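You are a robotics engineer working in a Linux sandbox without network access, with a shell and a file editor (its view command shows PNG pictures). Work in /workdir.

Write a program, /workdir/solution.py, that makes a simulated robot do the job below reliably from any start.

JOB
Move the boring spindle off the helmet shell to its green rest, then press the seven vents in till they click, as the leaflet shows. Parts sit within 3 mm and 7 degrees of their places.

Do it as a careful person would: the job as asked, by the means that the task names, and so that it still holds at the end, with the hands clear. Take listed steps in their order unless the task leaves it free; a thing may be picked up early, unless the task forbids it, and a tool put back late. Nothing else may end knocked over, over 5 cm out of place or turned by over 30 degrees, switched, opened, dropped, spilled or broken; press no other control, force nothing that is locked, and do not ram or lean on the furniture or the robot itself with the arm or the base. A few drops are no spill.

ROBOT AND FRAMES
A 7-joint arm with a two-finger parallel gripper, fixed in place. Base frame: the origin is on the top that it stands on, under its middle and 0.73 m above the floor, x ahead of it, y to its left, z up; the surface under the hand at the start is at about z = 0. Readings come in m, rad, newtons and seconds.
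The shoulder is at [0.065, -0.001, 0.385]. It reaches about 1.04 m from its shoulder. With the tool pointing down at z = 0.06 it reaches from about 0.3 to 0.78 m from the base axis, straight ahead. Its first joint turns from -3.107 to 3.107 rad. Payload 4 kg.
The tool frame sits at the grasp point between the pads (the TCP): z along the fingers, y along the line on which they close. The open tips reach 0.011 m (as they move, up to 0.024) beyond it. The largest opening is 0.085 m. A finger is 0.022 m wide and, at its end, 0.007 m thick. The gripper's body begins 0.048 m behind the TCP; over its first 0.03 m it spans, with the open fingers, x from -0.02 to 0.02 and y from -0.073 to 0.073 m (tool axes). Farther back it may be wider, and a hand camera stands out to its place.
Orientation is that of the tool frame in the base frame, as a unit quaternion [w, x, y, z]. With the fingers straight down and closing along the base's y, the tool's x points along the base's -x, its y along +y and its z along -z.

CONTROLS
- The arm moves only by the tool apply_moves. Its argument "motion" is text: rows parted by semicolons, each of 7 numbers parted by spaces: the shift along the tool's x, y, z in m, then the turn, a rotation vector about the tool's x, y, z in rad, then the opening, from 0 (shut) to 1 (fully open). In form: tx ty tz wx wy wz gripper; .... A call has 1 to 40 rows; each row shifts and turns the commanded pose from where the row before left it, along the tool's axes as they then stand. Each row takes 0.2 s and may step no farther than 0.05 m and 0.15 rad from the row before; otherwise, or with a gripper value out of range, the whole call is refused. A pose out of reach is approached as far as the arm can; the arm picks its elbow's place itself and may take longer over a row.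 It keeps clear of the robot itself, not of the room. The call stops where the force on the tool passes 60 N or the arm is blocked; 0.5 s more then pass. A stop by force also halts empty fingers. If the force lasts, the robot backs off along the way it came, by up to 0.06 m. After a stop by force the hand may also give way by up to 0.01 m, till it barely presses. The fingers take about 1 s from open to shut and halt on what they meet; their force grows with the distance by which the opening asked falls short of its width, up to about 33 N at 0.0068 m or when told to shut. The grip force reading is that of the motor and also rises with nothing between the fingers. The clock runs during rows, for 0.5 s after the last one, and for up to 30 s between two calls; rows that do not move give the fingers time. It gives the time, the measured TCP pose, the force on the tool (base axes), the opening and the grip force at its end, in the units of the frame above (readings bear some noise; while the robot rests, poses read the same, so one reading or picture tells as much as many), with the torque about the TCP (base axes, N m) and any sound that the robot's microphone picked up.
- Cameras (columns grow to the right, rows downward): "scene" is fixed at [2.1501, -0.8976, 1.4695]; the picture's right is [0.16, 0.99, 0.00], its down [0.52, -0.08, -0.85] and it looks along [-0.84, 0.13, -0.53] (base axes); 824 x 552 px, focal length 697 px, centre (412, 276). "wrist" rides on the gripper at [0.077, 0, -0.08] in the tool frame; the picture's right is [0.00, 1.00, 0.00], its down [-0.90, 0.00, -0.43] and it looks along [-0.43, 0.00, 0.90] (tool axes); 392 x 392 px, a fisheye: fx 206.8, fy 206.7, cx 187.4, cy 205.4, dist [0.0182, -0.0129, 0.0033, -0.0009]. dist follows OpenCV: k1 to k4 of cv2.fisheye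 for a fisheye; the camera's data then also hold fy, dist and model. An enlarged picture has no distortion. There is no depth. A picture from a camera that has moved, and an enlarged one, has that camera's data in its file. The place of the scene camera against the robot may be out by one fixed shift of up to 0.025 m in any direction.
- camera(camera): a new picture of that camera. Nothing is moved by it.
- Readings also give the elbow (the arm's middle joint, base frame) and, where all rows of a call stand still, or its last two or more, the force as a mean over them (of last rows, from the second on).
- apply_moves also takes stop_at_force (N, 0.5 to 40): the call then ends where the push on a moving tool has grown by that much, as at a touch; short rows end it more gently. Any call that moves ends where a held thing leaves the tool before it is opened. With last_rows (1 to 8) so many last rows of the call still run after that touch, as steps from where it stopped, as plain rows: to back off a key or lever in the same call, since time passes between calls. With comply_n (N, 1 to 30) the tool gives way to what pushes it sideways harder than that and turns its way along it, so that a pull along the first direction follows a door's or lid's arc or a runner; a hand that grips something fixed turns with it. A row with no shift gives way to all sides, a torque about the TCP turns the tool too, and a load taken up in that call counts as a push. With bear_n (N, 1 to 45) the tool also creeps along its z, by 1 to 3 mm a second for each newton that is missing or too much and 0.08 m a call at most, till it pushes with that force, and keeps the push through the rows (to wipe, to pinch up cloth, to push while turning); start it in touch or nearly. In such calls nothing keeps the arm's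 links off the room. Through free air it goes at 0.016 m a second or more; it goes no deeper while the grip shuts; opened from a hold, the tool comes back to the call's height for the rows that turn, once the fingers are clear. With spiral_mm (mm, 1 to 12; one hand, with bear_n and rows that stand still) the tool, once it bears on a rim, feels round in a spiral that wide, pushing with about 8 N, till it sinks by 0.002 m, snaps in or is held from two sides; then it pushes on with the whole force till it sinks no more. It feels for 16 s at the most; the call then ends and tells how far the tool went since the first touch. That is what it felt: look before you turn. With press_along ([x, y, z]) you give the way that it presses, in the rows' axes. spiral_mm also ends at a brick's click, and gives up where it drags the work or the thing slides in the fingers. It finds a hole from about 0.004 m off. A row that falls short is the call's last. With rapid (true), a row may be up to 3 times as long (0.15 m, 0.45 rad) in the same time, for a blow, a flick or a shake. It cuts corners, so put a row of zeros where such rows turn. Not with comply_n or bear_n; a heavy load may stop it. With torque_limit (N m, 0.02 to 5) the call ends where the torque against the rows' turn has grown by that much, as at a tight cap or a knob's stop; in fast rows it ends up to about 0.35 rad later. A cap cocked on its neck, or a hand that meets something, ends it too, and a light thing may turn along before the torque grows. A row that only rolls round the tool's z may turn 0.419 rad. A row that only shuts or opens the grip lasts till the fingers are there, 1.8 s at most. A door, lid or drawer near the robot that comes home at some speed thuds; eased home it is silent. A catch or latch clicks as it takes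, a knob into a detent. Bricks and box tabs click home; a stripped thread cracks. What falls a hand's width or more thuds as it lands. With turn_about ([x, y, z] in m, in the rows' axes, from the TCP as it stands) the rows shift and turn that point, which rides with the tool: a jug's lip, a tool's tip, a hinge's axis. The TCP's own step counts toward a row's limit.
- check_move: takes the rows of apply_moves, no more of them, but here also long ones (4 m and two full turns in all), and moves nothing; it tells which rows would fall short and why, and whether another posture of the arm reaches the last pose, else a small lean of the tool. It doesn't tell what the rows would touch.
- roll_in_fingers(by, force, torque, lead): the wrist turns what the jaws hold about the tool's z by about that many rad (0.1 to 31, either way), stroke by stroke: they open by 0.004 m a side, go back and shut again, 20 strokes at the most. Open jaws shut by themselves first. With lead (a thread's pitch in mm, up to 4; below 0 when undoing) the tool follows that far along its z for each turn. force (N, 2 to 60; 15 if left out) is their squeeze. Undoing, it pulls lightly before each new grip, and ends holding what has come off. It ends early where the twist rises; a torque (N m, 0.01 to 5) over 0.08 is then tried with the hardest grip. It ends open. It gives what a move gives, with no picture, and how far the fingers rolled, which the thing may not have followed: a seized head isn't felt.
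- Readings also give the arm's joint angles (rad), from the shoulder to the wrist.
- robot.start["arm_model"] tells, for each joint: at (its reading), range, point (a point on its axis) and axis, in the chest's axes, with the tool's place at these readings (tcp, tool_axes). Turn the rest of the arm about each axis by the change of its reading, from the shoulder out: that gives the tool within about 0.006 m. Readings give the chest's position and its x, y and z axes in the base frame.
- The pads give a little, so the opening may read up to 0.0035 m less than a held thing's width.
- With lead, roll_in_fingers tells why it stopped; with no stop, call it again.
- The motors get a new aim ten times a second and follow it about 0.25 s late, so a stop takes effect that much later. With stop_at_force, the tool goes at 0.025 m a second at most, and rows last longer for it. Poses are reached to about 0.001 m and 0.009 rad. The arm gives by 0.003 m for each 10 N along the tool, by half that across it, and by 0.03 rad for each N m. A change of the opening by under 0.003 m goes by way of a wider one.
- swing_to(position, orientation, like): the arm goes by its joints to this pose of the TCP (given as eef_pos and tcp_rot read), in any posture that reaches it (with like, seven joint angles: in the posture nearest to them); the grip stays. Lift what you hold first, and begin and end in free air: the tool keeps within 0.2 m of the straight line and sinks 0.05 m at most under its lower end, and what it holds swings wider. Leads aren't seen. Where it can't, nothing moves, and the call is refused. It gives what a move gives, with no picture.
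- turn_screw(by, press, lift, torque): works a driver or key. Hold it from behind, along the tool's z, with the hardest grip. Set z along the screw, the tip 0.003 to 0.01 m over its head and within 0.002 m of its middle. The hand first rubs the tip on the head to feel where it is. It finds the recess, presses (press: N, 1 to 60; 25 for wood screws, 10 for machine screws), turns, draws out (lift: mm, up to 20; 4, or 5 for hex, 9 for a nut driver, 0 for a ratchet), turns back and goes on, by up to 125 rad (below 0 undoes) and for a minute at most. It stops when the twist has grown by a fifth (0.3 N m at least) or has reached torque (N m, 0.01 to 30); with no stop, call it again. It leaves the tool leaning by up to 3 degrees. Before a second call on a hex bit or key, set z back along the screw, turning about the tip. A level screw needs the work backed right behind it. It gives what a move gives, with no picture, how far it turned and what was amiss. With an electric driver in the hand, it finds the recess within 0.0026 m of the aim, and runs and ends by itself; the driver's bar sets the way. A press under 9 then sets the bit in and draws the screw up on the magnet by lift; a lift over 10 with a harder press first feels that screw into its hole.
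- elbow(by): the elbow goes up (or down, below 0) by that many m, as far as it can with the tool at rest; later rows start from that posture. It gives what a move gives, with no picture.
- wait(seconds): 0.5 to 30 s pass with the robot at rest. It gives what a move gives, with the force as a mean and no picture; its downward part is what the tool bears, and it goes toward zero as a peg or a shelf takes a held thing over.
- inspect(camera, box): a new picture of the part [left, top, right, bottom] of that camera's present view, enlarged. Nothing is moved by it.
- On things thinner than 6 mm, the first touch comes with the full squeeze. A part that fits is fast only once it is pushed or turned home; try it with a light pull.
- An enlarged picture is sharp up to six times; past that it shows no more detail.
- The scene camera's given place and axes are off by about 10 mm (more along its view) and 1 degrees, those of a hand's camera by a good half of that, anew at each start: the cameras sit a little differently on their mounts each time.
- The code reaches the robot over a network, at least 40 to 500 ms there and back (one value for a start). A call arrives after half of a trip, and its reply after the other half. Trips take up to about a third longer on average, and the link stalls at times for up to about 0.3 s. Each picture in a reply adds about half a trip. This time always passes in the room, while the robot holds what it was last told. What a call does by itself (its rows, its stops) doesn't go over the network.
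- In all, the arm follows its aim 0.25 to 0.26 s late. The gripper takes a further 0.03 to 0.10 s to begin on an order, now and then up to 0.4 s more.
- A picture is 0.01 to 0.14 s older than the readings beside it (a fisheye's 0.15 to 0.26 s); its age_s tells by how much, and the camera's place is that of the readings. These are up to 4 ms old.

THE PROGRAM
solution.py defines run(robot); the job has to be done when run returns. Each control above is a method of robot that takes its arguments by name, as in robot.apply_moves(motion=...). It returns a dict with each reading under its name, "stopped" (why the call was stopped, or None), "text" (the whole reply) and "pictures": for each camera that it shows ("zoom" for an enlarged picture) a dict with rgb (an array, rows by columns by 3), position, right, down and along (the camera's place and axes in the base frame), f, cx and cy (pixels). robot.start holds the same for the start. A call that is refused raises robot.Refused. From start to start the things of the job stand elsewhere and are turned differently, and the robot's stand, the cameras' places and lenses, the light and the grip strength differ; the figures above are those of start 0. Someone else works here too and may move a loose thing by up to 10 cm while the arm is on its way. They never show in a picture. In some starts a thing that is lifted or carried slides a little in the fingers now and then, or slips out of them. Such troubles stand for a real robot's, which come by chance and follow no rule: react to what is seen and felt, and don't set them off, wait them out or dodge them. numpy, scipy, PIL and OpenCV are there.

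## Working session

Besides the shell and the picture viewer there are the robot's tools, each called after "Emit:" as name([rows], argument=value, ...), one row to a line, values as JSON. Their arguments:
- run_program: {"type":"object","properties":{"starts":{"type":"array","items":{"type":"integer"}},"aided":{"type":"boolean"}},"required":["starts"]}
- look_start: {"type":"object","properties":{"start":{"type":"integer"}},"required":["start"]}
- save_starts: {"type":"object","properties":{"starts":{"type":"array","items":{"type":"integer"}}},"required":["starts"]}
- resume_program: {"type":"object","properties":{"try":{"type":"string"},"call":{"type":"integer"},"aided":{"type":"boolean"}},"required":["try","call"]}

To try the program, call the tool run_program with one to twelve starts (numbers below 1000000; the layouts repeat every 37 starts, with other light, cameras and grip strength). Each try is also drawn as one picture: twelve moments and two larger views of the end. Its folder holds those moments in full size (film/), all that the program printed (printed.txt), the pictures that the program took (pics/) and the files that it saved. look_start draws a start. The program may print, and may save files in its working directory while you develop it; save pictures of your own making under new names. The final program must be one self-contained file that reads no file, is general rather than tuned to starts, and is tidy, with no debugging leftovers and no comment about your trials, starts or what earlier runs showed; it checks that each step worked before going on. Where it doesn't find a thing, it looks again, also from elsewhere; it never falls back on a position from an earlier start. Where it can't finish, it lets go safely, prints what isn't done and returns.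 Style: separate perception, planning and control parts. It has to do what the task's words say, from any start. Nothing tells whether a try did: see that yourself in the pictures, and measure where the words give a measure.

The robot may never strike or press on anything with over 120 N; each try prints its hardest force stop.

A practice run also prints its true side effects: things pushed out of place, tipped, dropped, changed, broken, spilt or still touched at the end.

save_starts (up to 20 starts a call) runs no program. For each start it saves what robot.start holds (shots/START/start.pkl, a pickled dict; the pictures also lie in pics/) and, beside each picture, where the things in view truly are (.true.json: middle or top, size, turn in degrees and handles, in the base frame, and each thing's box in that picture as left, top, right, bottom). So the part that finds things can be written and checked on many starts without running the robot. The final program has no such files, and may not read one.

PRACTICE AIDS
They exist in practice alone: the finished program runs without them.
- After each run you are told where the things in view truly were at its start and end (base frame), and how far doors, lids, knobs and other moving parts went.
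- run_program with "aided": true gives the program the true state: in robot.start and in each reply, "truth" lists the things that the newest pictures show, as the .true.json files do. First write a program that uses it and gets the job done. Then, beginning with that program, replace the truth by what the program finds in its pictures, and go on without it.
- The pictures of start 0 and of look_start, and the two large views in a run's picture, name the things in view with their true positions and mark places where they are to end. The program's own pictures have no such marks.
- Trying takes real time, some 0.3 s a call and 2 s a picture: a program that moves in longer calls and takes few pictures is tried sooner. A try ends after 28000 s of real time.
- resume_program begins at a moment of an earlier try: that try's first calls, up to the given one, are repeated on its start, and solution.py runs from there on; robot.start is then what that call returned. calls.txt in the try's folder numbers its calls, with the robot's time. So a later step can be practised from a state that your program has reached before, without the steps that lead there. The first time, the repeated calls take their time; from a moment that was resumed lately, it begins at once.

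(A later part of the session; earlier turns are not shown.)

View /workdir/view/a.png

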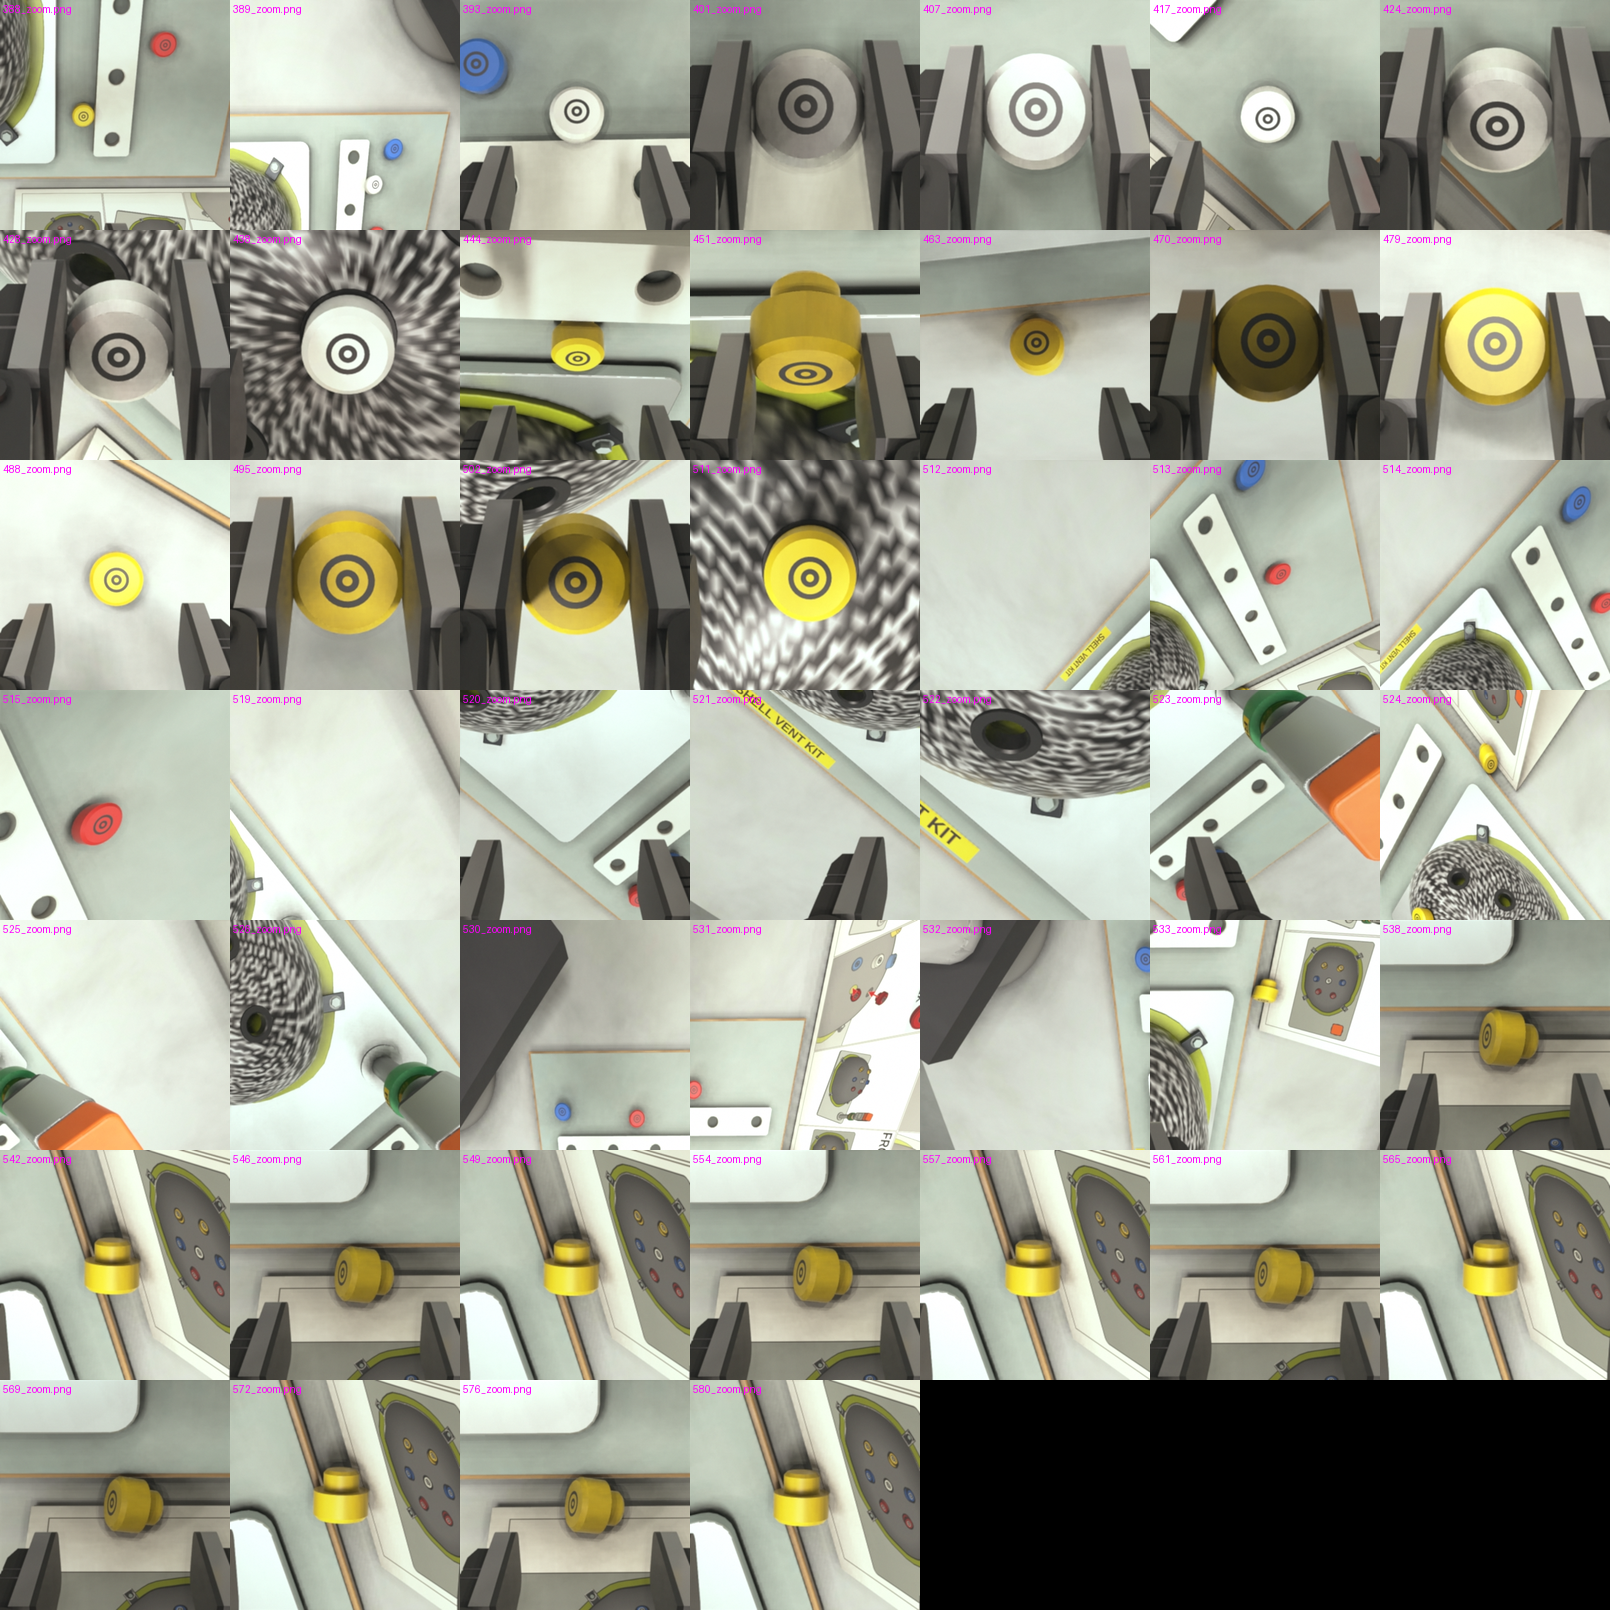

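```bash
cd /workdir && cat src/20_plan.py | head -520
```

```text
# ======================================================================================
# Planning
# ======================================================================================


def beyond(gaps):
    """The signed distance from a box-like body, given the gaps beyond its pairs of faces."""
    return np.sqrt(sum(np.maximum(gap, 0) ** 2 for gap in gaps)) + np.minimum(np.max(gaps, 0), 0)


def box_distance(xyz, low, high):
    return beyond([np.maximum(a - v, v - b) for v, a, b in zip(xyz, low, high)])


def post_distance(xyz, x, y, radius, low, high):
    return beyond([np.hypot(xyz[0] - x, xyz[1] - y) - radius,
                   np.maximum(low - xyz[2], xyz[2] - high)])


def shell_radius(x, y):
    """The radius of the shell's wall towards a place of the jig's frame."""
    return np.interp(np.arctan2(y, x), circle(len(SHELL_RADII)), SHELL_RADII, period=2 * np.pi)


def shell_distance(xyz):
    wall, spread = shell_radius(*xyz[:2]), np.hypot(*xyz[:2])
    out, up = spread / wall, np.maximum(xyz[2] - WALL_TOP, 0) / DOME_HEIGHT
    size = np.hypot(out, up) + 1e-9
    return np.minimum((size - 1) * size / (np.hypot(out / wall, up / DOME_HEIGHT) + 1e-9),
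                      beyond([spread - wall - BRIM_WIDTH, xyz[2] - BRIM_TOP]))


class World:
    """The obstacles: the fixtures, the spindle where it stands, loose and seated vents."""

    def __init__(self, jig, spindle=None):
        self.jig, self.spindle = jig, spindle
        self.loose, self.seated = [], []

    def floor(self, points):
        """The height of the table, board, plate or rack under the points."""
        x, y, _ = np.moveaxis(self.jig.local(points), -1, 0)[..., None]
        x0, x1, y0, y1, top = SLABS.T
        return np.max(top * (x > x0) * (x < x1) * (y > y0) * (y < y1), -1)

    def dome(self, points):
        """The height of the shell under the points; 0 beside it."""
        x, y, _ = np.moveaxis(self.jig.local(points), -1, 0)
        inside = np.maximum(1 - (np.hypot(x, y) / shell_radius(x, y)) ** 2, 0)
        return (inside > 0) * WALL_TOP + DOME_HEIGHT * np.sqrt(inside)

    def hazard(self, points):
        """About how likely a thing that falls from the points is to roll off the table or
        into a corner. From the shell it runs outwards."""
        local = self.jig.local(points)[..., :2]
        runs = np.where(self.dome(points) > 0, 0.36 / (norm(local) + 0.01), 1)
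        edge = np.minimum(runs * local[..., 1] - TABLE_FRONT, TABLE_END - runs * local[..., 0])
        fall = np.clip(points[..., 2] - self.floor(points) - 0.016, 0, 0.17)
        return np.exp(-np.maximum(edge, 0) / (0.012 + 0.4 * fall)) + 0.3 * fall

    def distance(self, points, ignore=None):
        """How far the points are from the nearest obstacle other than the one to ignore."""
        base = np.ascontiguousarray(points.reshape(-1, 3).T)
        local = np.ascontiguousarray(self.jig.local(base.T).T)
        found = [base[2], shell_distance(local), box_distance(base, *STAND_PLATE)]
        found += [post_distance(local, *post) for post in REST_POSTS]
        found += [post_distance(base, *post) for post in STAND_POSTS]
        found += [np.max(faces[:, :3] @ local - faces[:, 3:], 0) for faces in SURROUNDINGS]
        found += [box_distance(local, (x0, y0, -1), (x1, y1, top)) for x0, x1, y0, y1, top in SLABS]
        found += [norm(local.T - clamp) - 0.016 for clamp in CLAMPS]
        found += [norm(base.T - vent.centre) - 0.015 for vent in self.loose + self.seated
                  if vent is not ignore]
        if self.spindle is not None and self.spindle is not ignore:
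            found.append(box_distance(self.spindle.local(base.T).T, *SPINDLE_BOX))
        return np.min(found, 0).reshape(points.shape[:-1])

    def settled(self, vent, eye):
        """The vent moved along the line of sight into a rack's hole or onto the surface under
        it, unless it clearly stands higher or lower than that."""
        ray = vent.centre - eye
        gap = vent.centre[2] - vent_height(vent.axis) - self.floor(vent.centre)
        sunk = vent.shifted(-ray * (gap + STEM_LENGTH) / ray[2])
        holes = self.jig.out(np.concatenate(RACKS))
        if vent.axis[2] > 0.95 and norm((holes - sunk.centre)[:, :2]).min() < 0.004 and gap < 0.002:
            return sunk
        return vent.shifted(-ray * gap / ray[2]) if abs(gap) < 0.03 * norm(ray) else vent

    def beside_shell(self, points):
        return (shell_distance(self.jig.local(points).T) < 0.018) & (self.dome(points) == 0)

    def in_sight(self, eye, points):
        share = np.linspace(0.035 / norm(eye - points), 1, 18).T[..., None]
        return self.distance(points[:, None] + share * (eye - points)[:, None]).min(1) > 0.011

    def cells(self, xs, ys):
        """Places on the jig frame's grid where the head of a loose vent could be."""
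        points = self.jig.out(grid(xs, ys, [0]))
        dome = self.dome(points)
        points[:, 2] = np.maximum(self.floor(points), dome) + 0.014
        level = (dome == 0) | (dome > 0.155)
        return points[level & (World(self.jig, self.spindle).distance(points) > 0.002)]


def world_at_first(jig):
    return World(jig, Spindle(jig.out(COLLARS[0].centre), jig.R, score=1))


def stands_on(spindle, place):
    """Whether the spindle stands upright with its flange down on that place."""
    miss = spindle.centre - place - SPINDLE_BALANCE * UP
    return norm(miss[:2]) < 0.006 and abs(miss[2]) < 0.004 and angle(spindle.R[:, 2], UP) < 0.11


def clear_of_hand(tool, opening, points):
    """Whether the hand's camera has the points in its view and not behind the fingers."""
    rays = unit(tool.local(points) - CAMERA.p)
    balls = hand_balls(opening)
    balls = balls[balls[:, 2] > -0.06]
    offsets = balls[:, :3] - CAMERA.p
    hidden = angle(rays[:, None], offsets) < np.arcsin(balls[:, 3] / norm(offsets)) + 0.05
    return ~hidden.any(1) & (angle(rays, CAMERA.R[:, 2]) < 0.85)


def arm_chain(q):
    """The elbow, the wrist and the forearm's axes at the joint angles q."""
    upper = turn_about(UP, q[..., 0]) @ turn_about(EY, q[..., 1])
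    fore = upper @ turn_about(-UP, q[..., 2]) @ turn_about(EY, q[..., 3])
    elbow = SHOULDER + UPPER_ARM * upper[..., 2]
    return elbow, elbow + FOREARM * fore[..., 2], fore


def tool_at(q):
    _, wrist, fore = arm_chain(q)
    bent = fore @ turn_about(-UP, q[..., 4]) @ turn_about(EY, q[..., 5])
    R = bent @ turn_about(UP, np.pi - q[..., 6])
    return Frame(wrist + HAND_LENGTH * R[..., 2], R)


def postures(tool, twist):
    """The joint angles for tool poses, given the third joint's angle and with the sixth bent
    forward; and how far they are from the ends of their ranges (below 0: out of reach)."""
    reach = tool.p - HAND_LENGTH * tool.R[..., 2] - SHOULDER
    cosine = (dot(reach, reach) - UPPER_ARM ** 2 - FOREARM ** 2) / (2 * UPPER_ARM * FOREARM)
    bend = np.arccos(np.clip(cosine, -1, 1))
    ahead, aside = FOREARM * np.sin(bend) * np.cos(twist), -FOREARM * np.sin(bend) * np.sin(twist)
    onward = UPPER_ARM + FOREARM * np.cos(bend)
    level = dot(reach[..., :2], reach[..., :2]) - aside ** 2
    out = np.sqrt(np.maximum(level, 0))
    q = np.zeros((*out.shape, 7))
    q[..., 0] = np.arctan2(reach[..., 1], reach[..., 0]) - np.arctan2(aside, out)
    q[..., 1] = np.arctan2(out, reach[..., 2]) - np.arctan2(ahead, onward)
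    q[..., 2], q[..., 3] = twist, bend
    rest = np.swapaxes(arm_chain(q)[2], -1, -2) @ tool.R
    q[..., 4] = -np.arctan2(rest[..., 1, 2], rest[..., 0, 2])
    q[..., 5] = np.arccos(np.clip(rest[..., 2, 2], -1, 1))
    q[..., 6] = np.pi - np.arctan2(rest[..., 2, 1], -rest[..., 2, 0])
    q = wrap(q)
    room = np.minimum(q - JOINT_LOW, JOINT_HIGH - q).min(-1)
    return q, np.min([room, q[..., 3] - 0.2, q[..., 5] - 0.2, 4 * (out - 0.08)], 0)


def posture_at(tool, reading):
    """The joint angles, near those read, at which the arm's model has the tool at that pose."""
    def misses(q):
        model = tool_at(q)
        return np.r_[model.p - tool.p, 0.2 * (model.R - tool.R).ravel(), 0.01 * (q - reading)]

    return least_squares(misses, reading).x


def hand_points(tool, balls):
    return tool.p[..., None, :] + balls[:, :3] @ np.swapaxes(tool.R, -1, -2)


def arm_clearance(world, q):
    """The least gap between the arm's links and the world, or the upper arm and the hand."""
    elbow, wrist, _ = arm_chain(q)
    links = [SHOULDER + t * (elbow - SHOULDER) for t in (0.5, 0.62, 0.75, 0.87)]
    links += [elbow + t * (wrist - elbow) for t in np.linspace(0, 0.85, 6)]
    links = np.stack(links, -2)
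    hand = hand_points(tool_at(q), np.array([(0, 0, 0), (0, 0, -0.1), (0.06, 0, -0.12)]))
    own = norm(hand[..., None, :] - links[..., None, :4, :]).min((-1, -2)) - 0.13
    radii = [0.06] * 4 + [0.08] + [0.06] * 5
    return np.minimum((world.distance(links) - radii).min(-1), own)


def clearance(world, q, balls):
    """The least gap round the arm and the balls; small balls, as at the fingers, need less."""
    hand = world.distance(hand_points(tool_at(q), balls)) - balls[:, 3]
    hand *= np.where(balls[:, 3] < 0.02, 1.6, 1)
    return np.minimum(hand.min(-1), arm_clearance(world, q))


def travel_time(a, b):
    return np.abs(a - b).max(-1) / 0.34


def fingertips(tool):
    return tool.p + PAD_TIP * tool.R[..., 2]


def high_postures(start, goal, chance):
    """Postures over either end of a way, and scattered over its middle."""
    found = []
    for q in (start, goal):
        tool = tool_at(q)
        shifts = np.r_[np.outer([0.02, 0.05, 0.1, 0.17, 0.25, 0.35], UP),
                       np.outer([-0.05, -0.12], tool.R[:, 2]),
                       chance.normal([0, 0, 0.15], 0.1, (25, 3))]
        found.append(postures(tool.shifted(shifts), q[2])[0])
    scatter = chance.normal([0, -0.3, 0, -0.1, 0, 0, 0], 0.35, (200, 7))
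    scatter *= np.linspace(0.3, 2, 200)[:, None]
    return np.concatenate(found + [start + chance.random((200, 1)) * (goal - start) + scatter])


def low_postures(world, start, goal, chance):
    """Postures with the fingertips a little over the table, or beside and over the shell."""
    low = world.jig.out(grid(steps(-0.42, 0.42, 0.03), steps(-0.26, 0.23, 0.03), [0]))
    low[:, 2] = world.floor(low[:, None] + 0.03 * spokes(UP, 6)).max(1) + 0.046
    high = world.jig.out(chance.uniform([-0.35, -0.2, 0.06], [0.35, 0.2, 0.33], (400, 3)))
    between = start + chance.random((len(low) + len(high), 1)) * (goal - start)
    R = tool_at(between).R
    found, room = postures(Frame(np.r_[low, high] - PAD_TIP * R[..., 2], R), between[:, 2])
    return found[room > 0.05]


def cheapest_way(nodes, pairs, costs, passable):
    """The cheapest passable way from the first node to the last over the pairs; may be empty."""
    graph = csr_matrix((costs, pairs), (len(nodes), len(nodes)))
    graph, passed = graph.maximum(graph.T), set()
    for _ in range(300):
        lengths, onward = dijkstra(graph, indices=len(nodes) - 1, return_predecessors=True)
        if lengths[0] == np.inf:
            break
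        way = [0]
        while way[-1] != len(nodes) - 1:
            way.append(onward[way[-1]])
        for a, b in zip(way, way[1:]):
            if (a, b) not in passed and not passable(nodes[a], nodes[b]):
                graph[a, b] = graph[b, a] = np.inf
                break
            passed.add((a, b))
        else:
            return nodes[way]
    return nodes[:0]


def plan_route(world, start, goal, balls, loaded, chance):
    """Postures that lead the hand's balls from start to goal with room to spare, if any do.
    A load is carried low, and away from the table's edge."""
    ends = np.array([start, goal])
    end_room = clearance(world, ends, balls)
    end_room = np.minimum(0.7 * end_room, end_room) - 0.002

    def free(q):
        wanted = end_room + 0.06 * np.abs(q[:, None] - ends).max(-1)
        return clearance(world, q, balls) > np.minimum(wanted.min(1), 0.035)

    def passable(a, b):
        return free(np.linspace(a, b, 3 + int(np.abs(a - b).max() / 0.035))).all()

    def costs(a, b, stop):
        way = np.linspace(a, b, 9)[1::2]
        hazard = world.hazard(fingertips(tool_at(way))).mean(0) if loaded else 0
        return (travel_time(a, b) + stop + 0.5 * norm(a - b)) * (1 + 30 * hazard)

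    if not loaded and passable(start, goal):
        return [start, goal]
    for neighbours in (10, 20):
        nodes = high_postures(start, goal, chance)
        if loaded:
            nodes = np.r_[nodes, low_postures(world, start, goal, chance)]
        usable = np.all((nodes > JOINT_LOW + 0.05) & (nodes < JOINT_HIGH - 0.05), 1) & free(nodes)
        nodes = np.r_[[start], nodes[usable & (nodes[:, 3] > 0.25) & (nodes[:, 5] > 0.15)], [goal]]
        places = np.c_[fingertips(tool_at(nodes)), 0.07 * nodes]
        near = np.argsort(norm(places[:, None] - places), 1)[:, 1:neighbours + 1]
        a, b = np.repeat(np.arange(len(nodes)), near.shape[1]), near.ravel()
        nodes = cheapest_way(nodes, (a, b), costs(nodes[a], nodes[b], 0), passable)
        if len(nodes):
            a, b = np.triu_indices(len(nodes), 1)
            return list(cheapest_way(nodes, (a, b), costs(nodes[a], nodes[b], 0.9), passable))
    return []


@dataclass
class Station:
    """A tool pose to work at, the pose from which it is approached in a straight line, and
    the arm's posture there."""
    pose: Frame
    entry: Frame
    posture: np.ndarray
    opening: float
    cost: float
    index: int


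TWISTS = steps(-1.5, 1.5, 0.5)


def cheapest_first(found):
    return sorted(found, key=lambda station: station.cost)


def varied(options):
    """The stations in their order, but each more unlike the earlier ones than the last was."""
    given = []
    for station in options:
        if all(np.abs(station.posture - q).max() > 0.06 * (len(given) - 1) for q in given):
            given.append(station.posture)
            yield station


def shortfall(room, wanted):
    """From 0 to 1: how much of the wanted room is missing."""
    return np.clip(1 - room / wanted, 0, 1)


def stations(world, now, poses, costs, backs=0.0, opening=FULL_OPENING, ignore=None, margin=0.0):
    """Those of the poses that the hand and arm can take, cheapest first. `backs` are the
    shifts from the poses to their entries; `now` is the arm's posture."""
    if not len(costs):
        return []
    backs = np.broadcast_to(backs, poses.p.shape)
    balls = hand_balls(opening)
    points = hand_points(poses, balls)
    gaps = [world.distance(points + t * backs[:, None], ignore) for t in (0, 0.2, 0.5, 1)]
    gaps = np.min(gaps, 0) - (balls[:, 3] + margin)
    fingers, body = gaps[:, balls[:, 3] < 0.02].min(1), gaps[:, balls[:, 3] >= 0.02].min(1)
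    costs = costs + 0.5 * shortfall(fingers, 0.003) + 2 * shortfall(body, 0.025) ** 2
    keep = np.flatnonzero((fingers > 0) & (body > 0.002))
    if not len(keep):
        return []
    tools = Frame(poses.p[keep, None], poses.R[keep, None])
    (inner, inner_room), (outer, outer_room) = (
        postures(tools.shifted(t * backs[keep, None]), TWISTS) for t in (0, 1))
    room = np.minimum(inner_room, outer_room)
    total = costs[keep, None] + 0.3 * np.abs(TWISTS) + 2 * shortfall(room, 0.3) ** 2
    if now is not None:
        total += 0.12 * travel_time(now, outer)
    total[(room < 0.06) | (np.abs(inner - outer).max(-1) > 0.9)] = np.inf
    order = np.argsort(total, None)[:min(1500, np.isfinite(total).sum())]
    if not len(order):
        return []
    rows, columns = np.unravel_index(order, total.shape)
    gap = np.minimum(*(arm_clearance(world, q[rows, columns]) for q in (inner, outer)))
    total = total[rows, columns] + 2 * shortfall(gap, 0.04) ** 2
    found = {}
    for k in np.argsort(total):
        index = keep[rows[k]]
        if gap[k] > margin and index not in found and len(found) < 40:
            pose = Frame(poses.p[index], poses.R[index])
            found[index] = Station(pose, pose.shifted(backs[index]), outer[rows[k], columns[k]],
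                                   opening, total[k], index)
    return list(found.values())


def vantages(world, now, eyes, yaws, costs=0.0):
    """Stations with the tool upright and the camera at one of the eyes; costs by eye and yaw."""
    R = np.tile(turn_about(UP, yaws) @ TOOL_DOWN, (len(eyes), 1, 1))
    poses = Frame(np.repeat(eyes, len(yaws), 0) - R @ CAMERA.p, R)
    costs = np.broadcast_to(costs, (len(eyes), len(yaws))).ravel()
    return stations(world, now, poses, costs, margin=0.025)


def vantages_round(world, now, point, height, used):
    """Vantages that look at a point from some height over it, and not from the used eyes."""
    yaws, radius = circle(12), 0.3 * height + 0.07
    eyes = point + height * UP - radius * turn_about(UP, yaws) @ EX
    costs = 3 * wrap(yaws[:, None] - yaws) ** 2
    for eye in used:
        costs += 6 * np.exp(-(norm(eyes - eye) / (1.2 * radius)) ** 2)[:, None]
    hidden = [not World(world.jig).in_sight(eye, point[None] + 0.01 * UP)[0] for eye in eyes]
    return vantages(world, now, eyes, yaws, costs + 3 * np.array(hidden)[:, None])


def spindle_balls(spindle):
    heights, radii = np.array([(-11, 2, 24, 52, 76, 100, 121), (6, 17, 22, 29, 29, 29, 29)]) / 1000
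    return np.c_[spindle.out(np.outer(heights, UP)), radii]


def way_out(world, balls):
    """The shift, upright if that scrapes nothing, that takes the balls well clear of the world."""
    ways = unit(UP + np.r_[[(0, 0, 0)], 0.4 * spokes(UP, 8), spokes(UP, 8)])
    shifts = ways[:, None] * steps(0, 0.3, 0.01)[:, None]
    gaps = (world.distance(shifts[:, :, None] + balls[:, :3]) - balls[:, 3])
    scraping = np.maximum(np.minimum(gaps[:, :1], 0) - gaps, 0).max((1, 2))
    best = np.argmin(scraping + 0.012 * angle(ways, UP))
    return shifts[best, np.argmax(gaps[best].min(1) > 0.014)]


def spindle_holds():
    """Ways for the spindle to sit in the fingers (tool frame) and how poor each is. The table
    gives the fingers' lean in degrees, and in mm the grip's height and how far it stops short."""
    table = [(0, 112, 0, 0), (20, 117, 0, 0.4), (40, 121, 0, 0.8), (135, 55, 6, 1.5)]
    table += [(lean, height, short, 1) for height in (55, 75, 95, 110)
              for lean, short in ((60, 11), (75, 7), (90, 7), (105, 7), (120, 11))]
    table += [(lean, 18, 4, 3) for lean in (150, 165, 180)]
    holds = []
    for lean, height, short, cost in table:
        for side in (-1, 1) if lean % 180 else (1,):
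            R = turn(EY * np.radians(side * lean)) @ TOOL_DOWN
            held, cap_hidden = Spindle((short * UP - height * R[:, 2]) / 1000, R), side * lean > 30
            holds.append((held, cost + 1.5 * cap_hidden))
    return holds


def tool_holding(held, spindle):
    """The tool poses at which a spindle that is held so has the given poses."""
    R = spindle.R @ held.R.T
    return Frame(spindle.p - R @ held.p, R)


def rest_stations(world, now, held, rest):
    """Ways to stand the held spindle on its rest, rather square to the jig and not turned."""
    yaws = circle(24)
    poses = tool_holding(held, Frame(rest, turn_about(UP, yaws) @ world.jig.R))
    costs = np.abs(np.sin(2 * yaws))
    if now is not None:
        costs += 0.3 * (3 - np.einsum("nij,ij->n", poses.R, tool_at(now).R))
    return stations(world, now, poses, costs, (SPINDLE_BIT + 0.03) * UP, ignore=world.spindle)


def resting_costs(world, rest):
    """The spindle's holds, each made dearer by how awkward it is to stand it on its rest so."""
    holds = []
    for held, cost in spindle_holds():
        found = rest_stations(world, None, held, rest)
        holds.append((held, cost + (found[min(2, len(found) - 1)].cost if found else 15)))
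    return holds


def spindle_stations(world, now, spindle, holds, failed=()):
    """Ways to pick the spindle up, cheapest first; those like the failed poses come late."""
    faces = Frame(spindle.p, spindle.R @ turn_about(UP, circle(4)))
    tools = [tool_holding(held, faces) for held, _ in holds]
    poses = Frame(np.concatenate([tool.p for tool in tools]),
                  np.concatenate([tool.R for tool in tools]))
    costs = np.repeat([cost for _, cost in holds], 4) + 50 * norm((poses.p - spindle.centre)[:, :2])
    costs += 2 * np.abs(poses.R[:, 2, 1]) + repeats(poses, failed)
    found, backs = [], -0.07 * poses.R[..., 2]
    for opening, extra in ((FULL_OPENING, 0), (0.058, 1)):
        found += stations(world, now, poses, costs + extra, backs, opening, spindle)
    return cheapest_first(found)


def repeats(poses, failed):
    """An extra cost for poses that are like the failed ones."""
    return 3 * sum((np.einsum("nij,ij->n", poses.R, old.R) > 2.85) & (norm(poses.p - old.p) < 0.02)
                   for old in failed)


def free_spots(world, now, size, room, count):
    """Level places of that half size with that much room round them and their costs, best first."""
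    spots = world.jig.out(grid(steps(-0.4, 0.45, 0.025), steps(-0.26, 0.24, 0.025), [0]))
    spots[:, 2] = world.floor(spots)
    level = np.all(world.floor(spots[:, None] + size * spokes(UP, 12)) == spots[:, 2:], 1)
    spots = spots[level & (world.distance(spots + 0.06 * UP) > 0.05)]
    for vent in world.loose:
        spots = spots[norm(spots - vent.centre) > room]
    unhandy = 8 * np.abs(norm((spots - SHOULDER)[:, :2]) - 0.46) + 8 * norm(spots - tool_at(now).p)
    headroom = np.minimum(world.distance(spots + 0.15 * UP), 0.13)
    unhandy += 10 * world.hazard(spots + 0.06 * UP) - 8 * headroom
    chosen = []
    for k in np.argsort(unhandy):
        apart = 0.05 + 0.005 * len(chosen)
        if len(chosen) < count and all(norm(spots[k] - spot) > apart for spot, _ in chosen):
            chosen.append((spots[k], unhandy[k]))
    return chosen


def lay_down_stations(world, now, held, holds):
    """Ways to lay the held spindle down, or stand it on its cap, for a new grip."""
    lying = turn(EY * np.pi / 2) @ turn_about(UP, circle(4))
    targets, costs = [], []
    for spot, unhandy in free_spots(world, now, 0.06, 0.11, 6):
        for R in turn_about(UP, circle(8)) @ world.jig.R:
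            targets += [Spindle(spot + UP * SPINDLE_WIDTH / 2 - SPINDLE_BALANCE * face[:, 2], face)
                        for face in R @ lying]
            targets.append(Spindle(spot + UP * SPINDLE_TOP, R @ TOOL_DOWN))
            costs += [unhandy + 3 * abs(R[:, 0] @ world.jig.R[:, 1])] * 4 + [unhandy + 5]
    if not targets:
        return
    poses = tool_holding(held, Frame(*map(np.array, zip(*((t.p, t.R) for t in targets)))))
    found = stations(world, now, poses, np.array(costs), 0.06 * UP, 0.062, margin=-0.002)
    dear = []
    for station in found:
        next_grips = spindle_stations(world, station.posture, targets[station.index], holds)
        if next_grips and next_grips[0].cost < 14:
            yield station
        else:
            dear.append(station)
    yield from dear


# Openings for going round a vent and for letting one go; how far over its seat a vent is lined up.
WIDE, NARROW, RELEASED, HOVER = 0.042, 0.031, 0.036, 0.045
PAD_CORNERS = grid([-PAD_HALF, PAD_HALF], [0], [PAD_TIP])
FINGERS_ALONG = np.array([0, 0, 1.0])
LEANS = np.linspace(-0.72, 0.72, 13)
# What a grip costs after which the vent can only be stood up, laid on its side, or moved.
STAND_UP, TOPPLE, SHIFT = 3, 8, 18


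def fingertip_lead(centres, direction):
    """How far the fingertips reach past a vent's head middle along a direction (tool frame)."""
    return np.max([dot(corner - centres, direction) for corner in PAD_CORNERS], 0)


def insertable(held):
    """Whether a vent that is held so (tool frame) can be pressed home."""
    return (angle(-held.axis, FINGERS_ALONG) < 0.8 and abs(held.axis[1]) < 0.3
            and fingertip_lead(held.centre, -held.axis) < HEAD_HALF + 0.001)


def grasps(world, vent, opening, seating):
    """Tool poses that pinch the vent, and their costs. The cheapest hold it ready for its
    hole (`seating` is the cost of that by LEANS); dearer ones let it be stood up, laid on its
    side or just moved, for a new grip."""
    closings = np.r_[spokes(vent.axis, 24), [vent.axis, -vent.axis]]
    closings = closings[np.abs(closings[:, 2]) < 0.3]
```

```bash
cd /workdir && cat src/20_plan.py | tail -n +521
```

```text
    steepest = unit(closings * closings[:, 2:] - UP)
    R = np.stack([np.cross(closings, steepest), closings, steepest], -1)
    R = (R[:, None] @ turn_about(EY, np.radians(steps(-60, 60, 5)))).reshape(-1, 3, 3)
    axes, downs = vent.axis @ R, -R[:, 2]
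    lean = np.arctan2(axes[:, 0], -axes[:, 2])
    endwise = np.abs(axes[:, 1]) > 0.5
    centres = grid(steps(-0.009, 0.009, 0.001), [0], steps(0.014, 0.027, 0.0005))
    line = centres[:, None] + axes[:, None, None] * np.linspace(-HEAD_HALF, 0.0043, 12)[:, None]
    inside = np.minimum(PAD_HALF - np.abs(line[..., 0]), PAD_TIP - line[..., 2])
    hold = np.clip(inside / 0.001, 0, 1).mean(-1) + 20 * np.clip(inside, 0, 0.005).mean(-1)
    hold -= 3 * np.abs(centres[:, 0])
    pads = grid([-0.012, 0.012], np.outer([-0.5, 0.5], [opening, opening + 0.018]).ravel(), [0.005])
    floors = world.floor(vent.centre + pads @ np.swapaxes(R, 1, 2)).max(1)
    hold[fingertip_lead(centres, downs[:, None]) > vent.centre[2] - floors[:, None] - 0.0022] = 0
    sides = unit(FINGERS_ALONG - axes * axes[:, 2:])
    stand_up = STAND_UP if vent.axis[2] < 0.9 else SHIFT
    topple = TOPPLE if vent.axis[2] < -0.5 else SHIFT
    purposes = ((-axes, HEAD_HALF - 0.0012, np.interp(lean, LEANS, seating, 99, 99) + lean ** 2),
                (-axes, 0.013, stand_up + np.abs(lean)),
                (sides, 0.0095, topple + sides[:, 0] ** 2 + endwise),
                (axes, 0.004, SHIFT + axes[:, 0] ** 2))
    places, turns, costs = [], [], []
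    for direction, lead, cost in purposes:
        merit = hold * (fingertip_lead(centres, direction[:, None]) < lead)
        use = (direction[:, 0] < 0.66) & (direction[:, 2] > 0.55) & (merit.max(1) > 0.45)
        use &= cost < SHIFT + 2
        middle = vent.centre - np.outer(endwise * STEM_LENGTH / 2, vent.axis)
        places.append((middle - np.einsum("nij,nj->ni", R, centres[merit.argmax(1)]))[use])
        turns.append(R[use])
        costs.append((cost + 3 * (1 - merit.max(1)) + 2 * np.abs(R[:, 2, 1]))[use])
    return Frame(np.concatenate(places), np.concatenate(turns)), np.concatenate(costs)


def pinches(vent, opening):
    """Tool poses that just catch the vent between the pads, to get it out of a corner, and
    their costs."""
    yaw, lean, roll, x, z = grid(circle(24), steps(-1.05, 1.05, 0.35), [-0.4, 0, 0.4],
                                 [-0.006, 0, 0.006], [0.016, 0.02, 0.023, 0.0255]).T
    R = turn_about(UP, yaw) @ turn_about(EY, lean) @ turn_about(EX, roll) @ TOOL_DOWN
    along = R[..., 1] @ vent.axis
    skew = np.sqrt(np.maximum(1 - along ** 2, 0))
    ahead, behind = (np.max(VENT_PROFILE @ [skew, side * along], 0) for side in (1, -1))
    places = vent.centre - np.einsum("nij,nj->ni", R, np.c_[x, (behind - ahead) / 2, z])
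    costs = SHIFT + 4 + 4e4 * (z - 0.016) ** 2 + 150 * np.abs(x)
    costs += np.abs(lean) + 3 * np.abs(roll) + 4 * skew * np.abs(along)
    fits = ahead + behind < opening - 0.004
    return Frame(places[fits], R[fits]), costs[fits]


def grasp_stations(world, now, vent, seating, failed=(), anyhow=False):
    """Ways to pick the vent up, cheapest first; those like the failed poses come late."""
    found = []

    def add(poses, costs, opening):
        costs = costs + 0.7 * (opening == NARROW) + repeats(poses, failed)
        backs = -0.055 * poses.R[..., 2]
        found[:] = cheapest_first(found + stations(world, now, poses, costs, backs, opening, vent))

    for opening in (WIDE, NARROW):
        if not found or found[0].cost > 2.5:
            add(*grasps(world, vent, opening, seating), opening)
    for opening in (WIDE, NARROW):
        if anyhow and (not found or found[0].cost > SHIFT + 7):
            add(*pinches(vent, opening), opening)
    return found


def nudge_stations(world, now, vent, seating, failed):
    """Strokes of the shut fingers up to the vent's place that push it towards a good grip."""
    def prospect(way):
        grips = grasp_stations(without, now, vent.shifted(0.035 * way), seating, anyhow=True)
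        return 0.2 * min([40] + [grip.cost for grip in grips])

    without = copy(world)
    without.loose = [other for other in world.loose if other is not vent]
    tip, ways = np.r_[vent.centre[:2], world.floor(vent.centre) + 0.014], spokes(UP, 12)
    ways = ways[without.distance(tip + 0.015 * ways) > 0.007]
    yaw, lean, roll = grid(circle(36), steps(0.1, 1.2, 0.1), circle(24)).T
    R = turn_about(UP, yaw) @ turn_about(EY, lean) @ TOOL_DOWN @ turn_about(UP, roll)
    fitting = stations(without, now, Frame(tip - PAD_TIP * R[..., 2], R), lean, opening=0.0)
    R = np.repeat(R[[station.index for station in fitting]], len(ways), 0)
    poses = Frame(tip - PAD_TIP * R[..., 2], R)
    costs = np.tile([prospect(way) for way in ways], len(fitting)) + repeats(poses, failed)
    backs = 0.008 * UP - 0.028 * np.tile(ways, (len(fitting), 1))
    return stations(without, now, poses, costs, backs, 0.0)


def tool_for(held, target, like):
    """The tool pose that brings the held vent to the target with the least turn from `like`."""
    R = turn_onto(like @ held.axis, target.axis) @ like
    return Frame(target.centre - R @ held.centre, R)


def placings(held, target):
    """Tool poses all round the target's axis that bring the held vent there."""
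    R = turn_about(target.axis, circle(24)) @ turn_onto(held.axis, target.axis)
    return Frame(target.centre - R @ held.centre, R)


def seat_stations(world, now, held, seat):
    poses = placings(held, seat)
    return stations(world, now, poses, 0.5 * angle(poses.R[..., 2], -UP), 0.035 * seat.axis,
                    RELEASED, margin=-0.0015)


def sheltered_stations(world, now, held, seat):
    """Ways to bring the held vent over its seat, each from an entry near by from which it
    would not roll off the table."""
    hovers = [station.pose.shifted(HOVER * seat.axis)
              for station in seat_stations(world, now, held, seat)[:5]]
    over = seat.centre + HOVER * seat.axis
    entries = np.r_[[over], world.jig.out(grid(steps(-0.12, 0.12, 0.04), [0, 0.04], [0.235]))]
    hazards = world.hazard(np.linspace(entries, over, 6))
    costs = 60 * (hazards[0] + 2 * norm(entries - over) * hazards.mean(0))
    found = []
    for rank, hover in enumerate(hovers):
        poses = Frame(np.tile(hover.p, (len(entries), 1)), np.tile(hover.R, (len(entries), 1, 1)))
        found += stations(world, now, poses, costs + 0.5 * rank, entries - over, RELEASED,
                          margin=0.004)[:2]
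    return cheapest_first(found)


def seating_costs(world, seat):
    """How awkward it is to press a vent home that leans in the fingers by each of LEANS."""
    costs = []
    for lean in LEANS:
        axis = np.array([np.sin(lean), 0, -np.cos(lean)])
        at_corner = PAD_CORNERS[int(lean < 0)] + axis * 0.005
        centre = at_corner if abs(lean) > 0.3 else FINGERS_ALONG * 0.021
        found = seat_stations(world, None, Part(centre, axis), seat)
        costs.append(found[min(2, len(found) - 1)].cost + (len(found) < 3) if found else 99)
    return np.array(costs) - min(min(costs), 20)


def set_down_stations(world, now, held, target):
    """Ways to bring the held vent down to the target, or as near as the fingers let it."""
    ring = placings(held, target)
    usable = (ring.R[:, 2, 2] < -0.45) & (np.abs(ring.R[:, 2, 1]) < 0.3)
    p, R = ring.p[usable], ring.R[usable]
    roll = np.abs(R[:, 2, 1])
    lead = fingertip_lead(held.centre, -R[:, 2]) + 0.025 * roll
    drops = np.maximum(lead - vent_height(target.axis), 0)
    return stations(world, now, Frame(p + np.outer(drops + 0.001, UP), R),
                    3 * roll + 2e5 * drops ** 2, 0.025 * UP, RELEASED, margin=-0.001)


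def put_down_stations(world, now, held, seating):
    """Stations that stand or lay the held vent in a free place from which it can be gripped
    anew, best first. Upright is better than on its side, and that better than upside down."""
    attitudes = [([UP], 5), (sorted(spokes(UP, 8), key=lambda axis: abs(axis[0])), 8), ([-UP], 13)]
    if 0.25 < abs(held.axis[1]) < 0.96:
        attitudes = [(turn_about(UP, circle(8)) @ TOOL_DOWN @ held.axis, 13)]
    spots, found, good = free_spots(world, now, 0.028, 0.07, 14), [], 0
    for axes, wanted in attitudes:
        for (spot, unhandy), axis in product(spots, axes):
            target = Part(spot + UP * vent_height(axis), world.jig.R @ axis)
            ways = set_down_stations(world, now, held, target)[:2]
            if ways:
                next_grips = grasp_stations(world, ways[0].posture, target, seating)
                prospect, rolls_to_edge = next_grips[0].cost if next_grips else 99, abs(axis[0])
                found += [replace(way, cost=way.cost + unhandy + rolls_to_edge + 2 * prospect)
                          for way in ways]
                good += prospect < wanted and ways[0].cost < 6
            if good == 2:
                yield from cheapest_first(found)
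                found, good = [], 0
        if good:
            yield from cheapest_first(found)
            found, good = [], 0
    yield from cheapest_first(found)


def search_stations(world, now, cells, weights, visited):
    """Vantages over the table, by how much weight of the cells they show from above."""
    eyes = world.jig.out(grid(steps(-0.45, 0.45, 0.1), steps(-0.34, 0.16, 0.1), [0.3, 0.43]))
    unvisited = np.all([norm(eyes - eye) > 0.03 for eye in visited], 0)
    eyes = eyes[unvisited & (world.distance(eyes) > 0.08)]
    cells, weights = cells[::1 + len(cells) // 300], weights[::1 + len(cells) // 300]
    gains = np.zeros(len(eyes))
    for k, eye in enumerate(eyes):
        under = angle(eye - cells, UP) < 0.55
        if under.any():
            gains[k] = weights[under] @ world.in_sight(eye, cells[under])
    useful = gains > 0
    if not useful.any():
        return []
    return vantages(world, now, eyes[useful], circle(8), -2 * np.log(gains[useful, None]))
```

```bash
cd /workdir && cat src/00_head.py; cat tools/build.py
```

```text
"""Vented helmet shell: park the boring spindle on its rest, then press the seven vents in.

Sections: geometry, drawings, perception, planning, control, the job.
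Lengths are in m and angles in rad; coordinates are the base frame's unless named otherwise.
"""
from copy import copy
from dataclasses import dataclass, replace
from itertools import islice, product

import cv2
import numpy as np
from scipy.ndimage import binary_fill_holes, map_coordinates, maximum_filter
from scipy.optimize import least_squares
from scipy.sparse import csr_matrix
from scipy.sparse.csgraph import dijkstra
from scipy.spatial.transform import Rotation

# ======================================================================================
# Geometry
# ======================================================================================

EX, EY, UP = np.eye(3)


def dot(a, b):
    return np.einsum("...i,...i->...", a, b)


def norm(v):
    return np.sqrt(dot(v, v))


def unit(v):
    v = np.asarray(v, float)
    return v / np.maximum(norm(v), 1e-12)[..., None]


def angle(a, b):
    return np.arccos(np.clip(dot(unit(a), unit(b)), -1, 1))


def wrap(angles):
    return (angles + np.pi) % (2 * np.pi) - np.pi


def turn(vectors):
    """Rotation matrices of rotation vectors."""
    vectors = np.asarray(vectors, float)
    return Rotation.from_rotvec(vectors.reshape(-1, 3)).as_matrix().reshape(*vectors.shape, 3)


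def turn_about(axis, angles):
    return turn(np.multiply.outer(angles, axis))


def turn_onto(a, b):
    """The least rotation that takes direction a onto direction b."""
    axis = np.cross(a, b)
    return turn((unit(axis) if norm(axis) > 1e-9 else across(a)[0]) * angle(a, b))


def across(axis):
    """Two unit vectors square to the axis and to each other; the first one is level."""
    first = unit(np.cross(UP, axis)) if norm(axis[:2]) > 1e-6 else EY
    return first, np.cross(axis, first)


def axes_along(axis):
    return np.c_[(*across(axis), axis)]


def circle(count):
    return np.linspace(0, 2 * np.pi, count, endpoint=False)


def spokes(axis, count):
    a, b = across(axis)
    return np.outer(np.cos(circle(count)), a) + np.outer(np.sin(circle(count)), b)


def directions(count):
    """Directions all round, pi / count apart."""
    rings = [np.sin(tilt) * spokes(UP, int(2 * count * np.sin(tilt))) + np.cos(tilt) * UP
             for tilt in np.linspace(0, np.pi, count + 1)[1:-1]]
    return np.concatenate([[UP, -UP]] + rings)


def grid(*axes):
    return np.stack(np.meshgrid(*axes, indexing="ij"), -1).reshape(-1, len(axes))


def steps(low, high, step):
    return np.arange(low, high + step / 2, step)


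@dataclass(eq=False)
class Frame:
    """A place and three axes (the columns of R)."""
    p: np.ndarray
    R: np.ndarray

    def out(self, local):
        return self.p + np.asarray(local) @ self.R.T

    def local(self, points):
        return (points - self.p) @ self.R

    def shifted(self, by):
        return Frame(self.p + by, self.R)

    def backed(self, distance):
        return self.shifted(-distance * self.R[:, 2])

    def within(self, frame):
        return replace(self, p=frame.local(self.p), R=frame.R.T @ self.R)

    def out_of(self, frame):
        return replace(self, p=frame.out(self.p), R=frame.R @ self.R)


def level_frame(x, y, yaw):
    return Frame(np.array([x, y, 0.0]), turn(UP * yaw))


@dataclass(eq=False)
class Part:
    """A round thing. For a vent: the middle of its head, and its axis from stem to head."""
    centre: np.ndarray
    axis: np.ndarray
    colour: str = ""
    score: float = 0.0

    def within(self, frame):
        return replace(self, centre=frame.local(self.centre), axis=self.axis @ frame.R)

    def out_of(self, frame):
        return replace(self, centre=frame.out(self.centre), axis=frame.R @ self.axis)

    def shifted(self, by):
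        return replace(self, centre=self.centre + by)


# ======================================================================================
# Drawings
# ======================================================================================

# A vent's outline as (radius, height over the middle of its head), from stem to top.
VENT_PROFILE = np.array([(0.0064, -0.0155), (0.0078, -0.0141), (0.0078, -0.0065),
                         (0.012, -0.0065), (0.012, 0.0043), (0.0102, 0.0065)])
VENT_COLOURS = ("white", "yellow", "blue", "red")
VENT_TARGET_RINGS = (0.00233, 0.00424, 0.0055)
HEAD_RADIUS, HEAD_HALF, STEM_RADIUS, STEM_LENGTH = 0.012, 0.0065, 0.0078, 0.009


def vent_height(axis):
    """How high the middle of a vent's head stands over its lowest point."""
    return np.max(VENT_PROFILE @ [norm(axis[:2]), -axis[2]])


# The jig's frame lies under the crown hole, with x towards the rest and y towards the leaflet.
# The collars are listed in the leaflet's order, each with the colour of its vent.
COLLARS = [Part(np.array(centre), unit(axis), colour) for colour, centre, axis in (
    ("white", (0.0, 0.0, 0.181), (0, 0, 1)),
    ("yellow", (-0.0547, -0.0315, 0.1667), (-0.42, -0.35, 1)),
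    ("yellow", (-0.0525, 0.0296, 0.1670), (-0.42, 0.35, 1)),
    ("blue", (-0.0005, -0.0491, 0.1669), (0, -0.68, 1)),
    ("blue", (-0.0002, 0.0518, 0.1666), (0, 0.64, 1)),
    ("red", (0.0484, -0.0283, 0.1671), (0.44, -0.39, 1)),
    ("red", (0.0537, 0.0303, 0.1673), (0.46, 0.32, 1)))]
COLLAR_RADIUS = 0.0134
RACKS = [grid([-0.2278], steps(-0.1093, 0.1007, 0.07), [0.022]),
         grid([0.2923], steps(-0.1046, 0.0354, 0.07), [0.022])]
RACK_HOLE_RADIUS = 0.0083
REST_TOP, REST_RADIUS, REST_DEPTH = np.array([0.1919, 0.0853, 0.146]), 0.024, 0.024
# The rest's cup and its leg, as upright cylinders (x, y, radius, from z, to z).
REST_POSTS = [(*REST_TOP[:2], REST_RADIUS, REST_TOP[2] - REST_DEPTH, REST_TOP[2]),
              (*REST_TOP[:2], 0.014, 0, REST_TOP[2])]
# The shell: a flat brim, an upright wall with these radii all round, and a dome on that.
SHELL_RADII = np.array([127, 129, 120, 111, 107, 112, 123, 132,
                        134, 138, 128, 115, 106, 104, 105, 114]) / 1000
BRIM_WIDTH, BRIM_TOP, WALL_TOP, DOME_HEIGHT = 0.015, 0.026, 0.052, 0.128
CLAMPS = np.array([(-0.108, 0.092, 0.026), (0.099, 0.091, 0.026),
                   (-0.110, -0.094, 0.026), (0.088, -0.081, 0.026)])
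# Board, jig plate and racks as (x from, x to, y from, y to, top).
SLABS = np.array([(-0.364, 0.396, -0.164, 0.156, 0.010), (-0.163, 0.232, -0.129, 0.131, 0.020),
                  (-0.250, -0.207, -0.132, 0.121, 0.022), (0.271, 0.314, -0.127, 0.056, 0.022)])
TABLE_FRONT, TABLE_END = -0.34, 0.6
# Convex bodies as faces (outward normal, offset): the leaflet on its stand and the two walls.
SURROUNDINGS = [np.array([(1, 0, 0, -0.105), (0, -0.805, 0.593, -0.130), (0, 0, 1, 0.275)]),
                np.array([(1, 0, 0, -0.60)]), np.array([(0, -1, 0, -0.37)])]

# The spindle's outline as (half width, corner radius, height over the foot of its flange): bit,
# pilot, flange, neck and nose are round; collar, body and cap are square.
SPINDLE_PROFILE = np.array([
    (2.8, 2.8, -16), (2.8, 2.8, -9), (7, 7, -9), (7, 7, 0), (16.6, 16.6, 0), (16.6, 16.6, 4.2),
    (11, 11, 4.2), (11, 11, 16.3), (18.5, 18.5, 16.3), (19.3, 19.3, 37), (21.2, 5, 37),
    (22, 5, 42.6), (21.8, 5, 112.9), (21.3, 6, 136.8), (20.3, 5, 138)]) / 1000
SPINDLE_BIT, SPINDLE_TOP, SPINDLE_WIDTH = 0.016, 0.138, 0.044
SPINDLE_BOX = np.array([(-0.024, -0.024, -SPINDLE_BIT), (0.024, 0.024, SPINDLE_TOP)])
CAP_MIDDLE, SPINDLE_BALANCE = 0.126, 0.075

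# The robot: its links, its joint ranges, and the stand as a box and as upright cylinders.
# The first joint's range ends at the stand's mast, as the arm cannot get round to its far side.
SHOULDER, UPPER_ARM, FOREARM, HAND_LENGTH = np.array([0.06, 0, 0.3848]), 0.4208, 0.3143, 0.3095
JOINT_LOW = np.array([-3.05, -2.19, -3.05, 0.04, -3.05, -2.04, -3.05])
JOINT_HIGH = np.array([2.6, 2.19, 3.05, 2.53, 3.05, 2.04, 3.05])
STAND_PLATE = np.array([(-0.10, -0.14, 0.07), (0.11, 0.21, 0.10)])
STAND_POSTS = [(0, 0, 0.11, -0.1, 0.07), (0.06, 0, 0.05, 0.1, 0.44),
               (-0.067, 0.167, 0.045, 0.1, 0.13), (-0.067, 0.167, 0.03, 0.1, 0.9),
               (-0.067, 0.167, 0.08, 0.86, 1.2)]
CAMERA = Frame(np.array([0.077, 0, -0.08]), np.c_[EY, unit([-0.9027, 0, -0.4302]),
                                                  unit([-0.4302, 0, 0.9027])])
TOOL_DOWN = np.diag([-1.0, 1.0, -1.0])
PAD_HALF, PAD_TIP, FULL_OPENING = 0.011, 0.024, 0.085


def hand_balls(opening):
    """The hand in the tool frame, as balls (x, y, z, radius) that include a small margin."""
    w = opening / 2
    pad = grid([-PAD_HALF, 0, PAD_HALF], [w, w + 0.007], [PAD_TIP], [0.001])
    side = np.r_[pad, grid([-0.0075, 0.0075], [w + 0.0035], [0.016, 0.004], [0.0055]),
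                 [(0, w + 0.007, 0.010, 0.009), (0, w + 0.009, -0.006, 0.013),
                  (0, w + 0.017, -0.027, 0.023), (0, 0.045, -0.055, 0.027),
                  (0, 0.043, -0.082, 0.028), (0, 0.015, -0.072, 0.03),
                  (-0.042, 0.012, -0.102, 0.03), (0.055, 0.028, -0.152, 0.034)]]
    middle = grid([0], [0], steps(-0.31, -0.11, 0.04), [0.052])
    return np.r_[side, side * [1, -1, 1, 1], middle, [(0.08, 0, -0.096, 0.036)]]


import glob,sys,re
s=''.join(open(f).read() for f in sorted(glob.glob('/workdir/src/*.py')))
if len(sys.argv)>1 and sys.argv[1]=='final':
    s=''.join(l for l in s.splitlines(True) if not l.rstrip().endswith('#dbg'))
else:
    s+='''

import pickle, time
np.set_printoptions(precision=4, suppress=True, linewidth=200)
def log(*a):
    with open("log.txt", "a") as f: print(*a, file=f)
    if str(a[0]).startswith(("SETBACK", "calibrated", "resurvey", "put down")): print(*[str(x)[:70] for x in a[:3]], flush=True)
def keep(name, x): pickle.dump((x[0].jig.p, x[0].jig.R, x[1]), open(name + ".pkl", "wb"))
TRUTH = {"all": []}
class Spy:
    def __init__(self, robot): self.__dict__["r"] = robot
    def __getattr__(self, name):
        f = getattr(self.r, name)
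        if not callable(f) or name == "Refused": return f
        def call(**k):
            reply = f(**k)
            if reply.get("truth") and name in ("camera", "inspect"): TRUTH["all"] = reply["truth"]
            if "heard" in reply["text"] and name == "wait": log("   heard while waiting", reply["text"].partition("heard")[2][:30])
            return reply
        return call
def true_thing(name): return [(t["centre"], t["yaw"], t["tilt"]) for t in TRUTH["all"] if name in t["name"]]
def true_error(vent, frame=None):
    best = None
    for t in TRUTH["all"]:
        if t["name"].endswith(" vent"):
            a, y = np.radians(t["tilt"]), np.radians(t["yaw"])
            axis = np.array([np.sin(a) * np.cos(y), np.sin(a) * np.sin(y), np.cos(a)])
            d = vent.centre - 0.0045 * vent.axis - np.array(t["centre"])
            if best is None or norm(d) < best[0]: best = (norm(d), d if frame is None else d @ frame.R, t, axis)
    if best is None: return ""
    return f"| true {best[2]['name'][:3]} err {np.round(best[1] * 1000, 1)} tilt {best[2]['tilt']} (mine {np.degrees(angle(vent.axis, UP)):.0f}) yaw {best[2]['yaw']}"
plain_run = run
def run(robot):
    plain_run(Spy(robot))
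'''
    if len(sys.argv)>1: s+=open(sys.argv[1]).read()
open('/workdir/solution.py','w').write(s); print(len(s.splitlines()),'lines')
```

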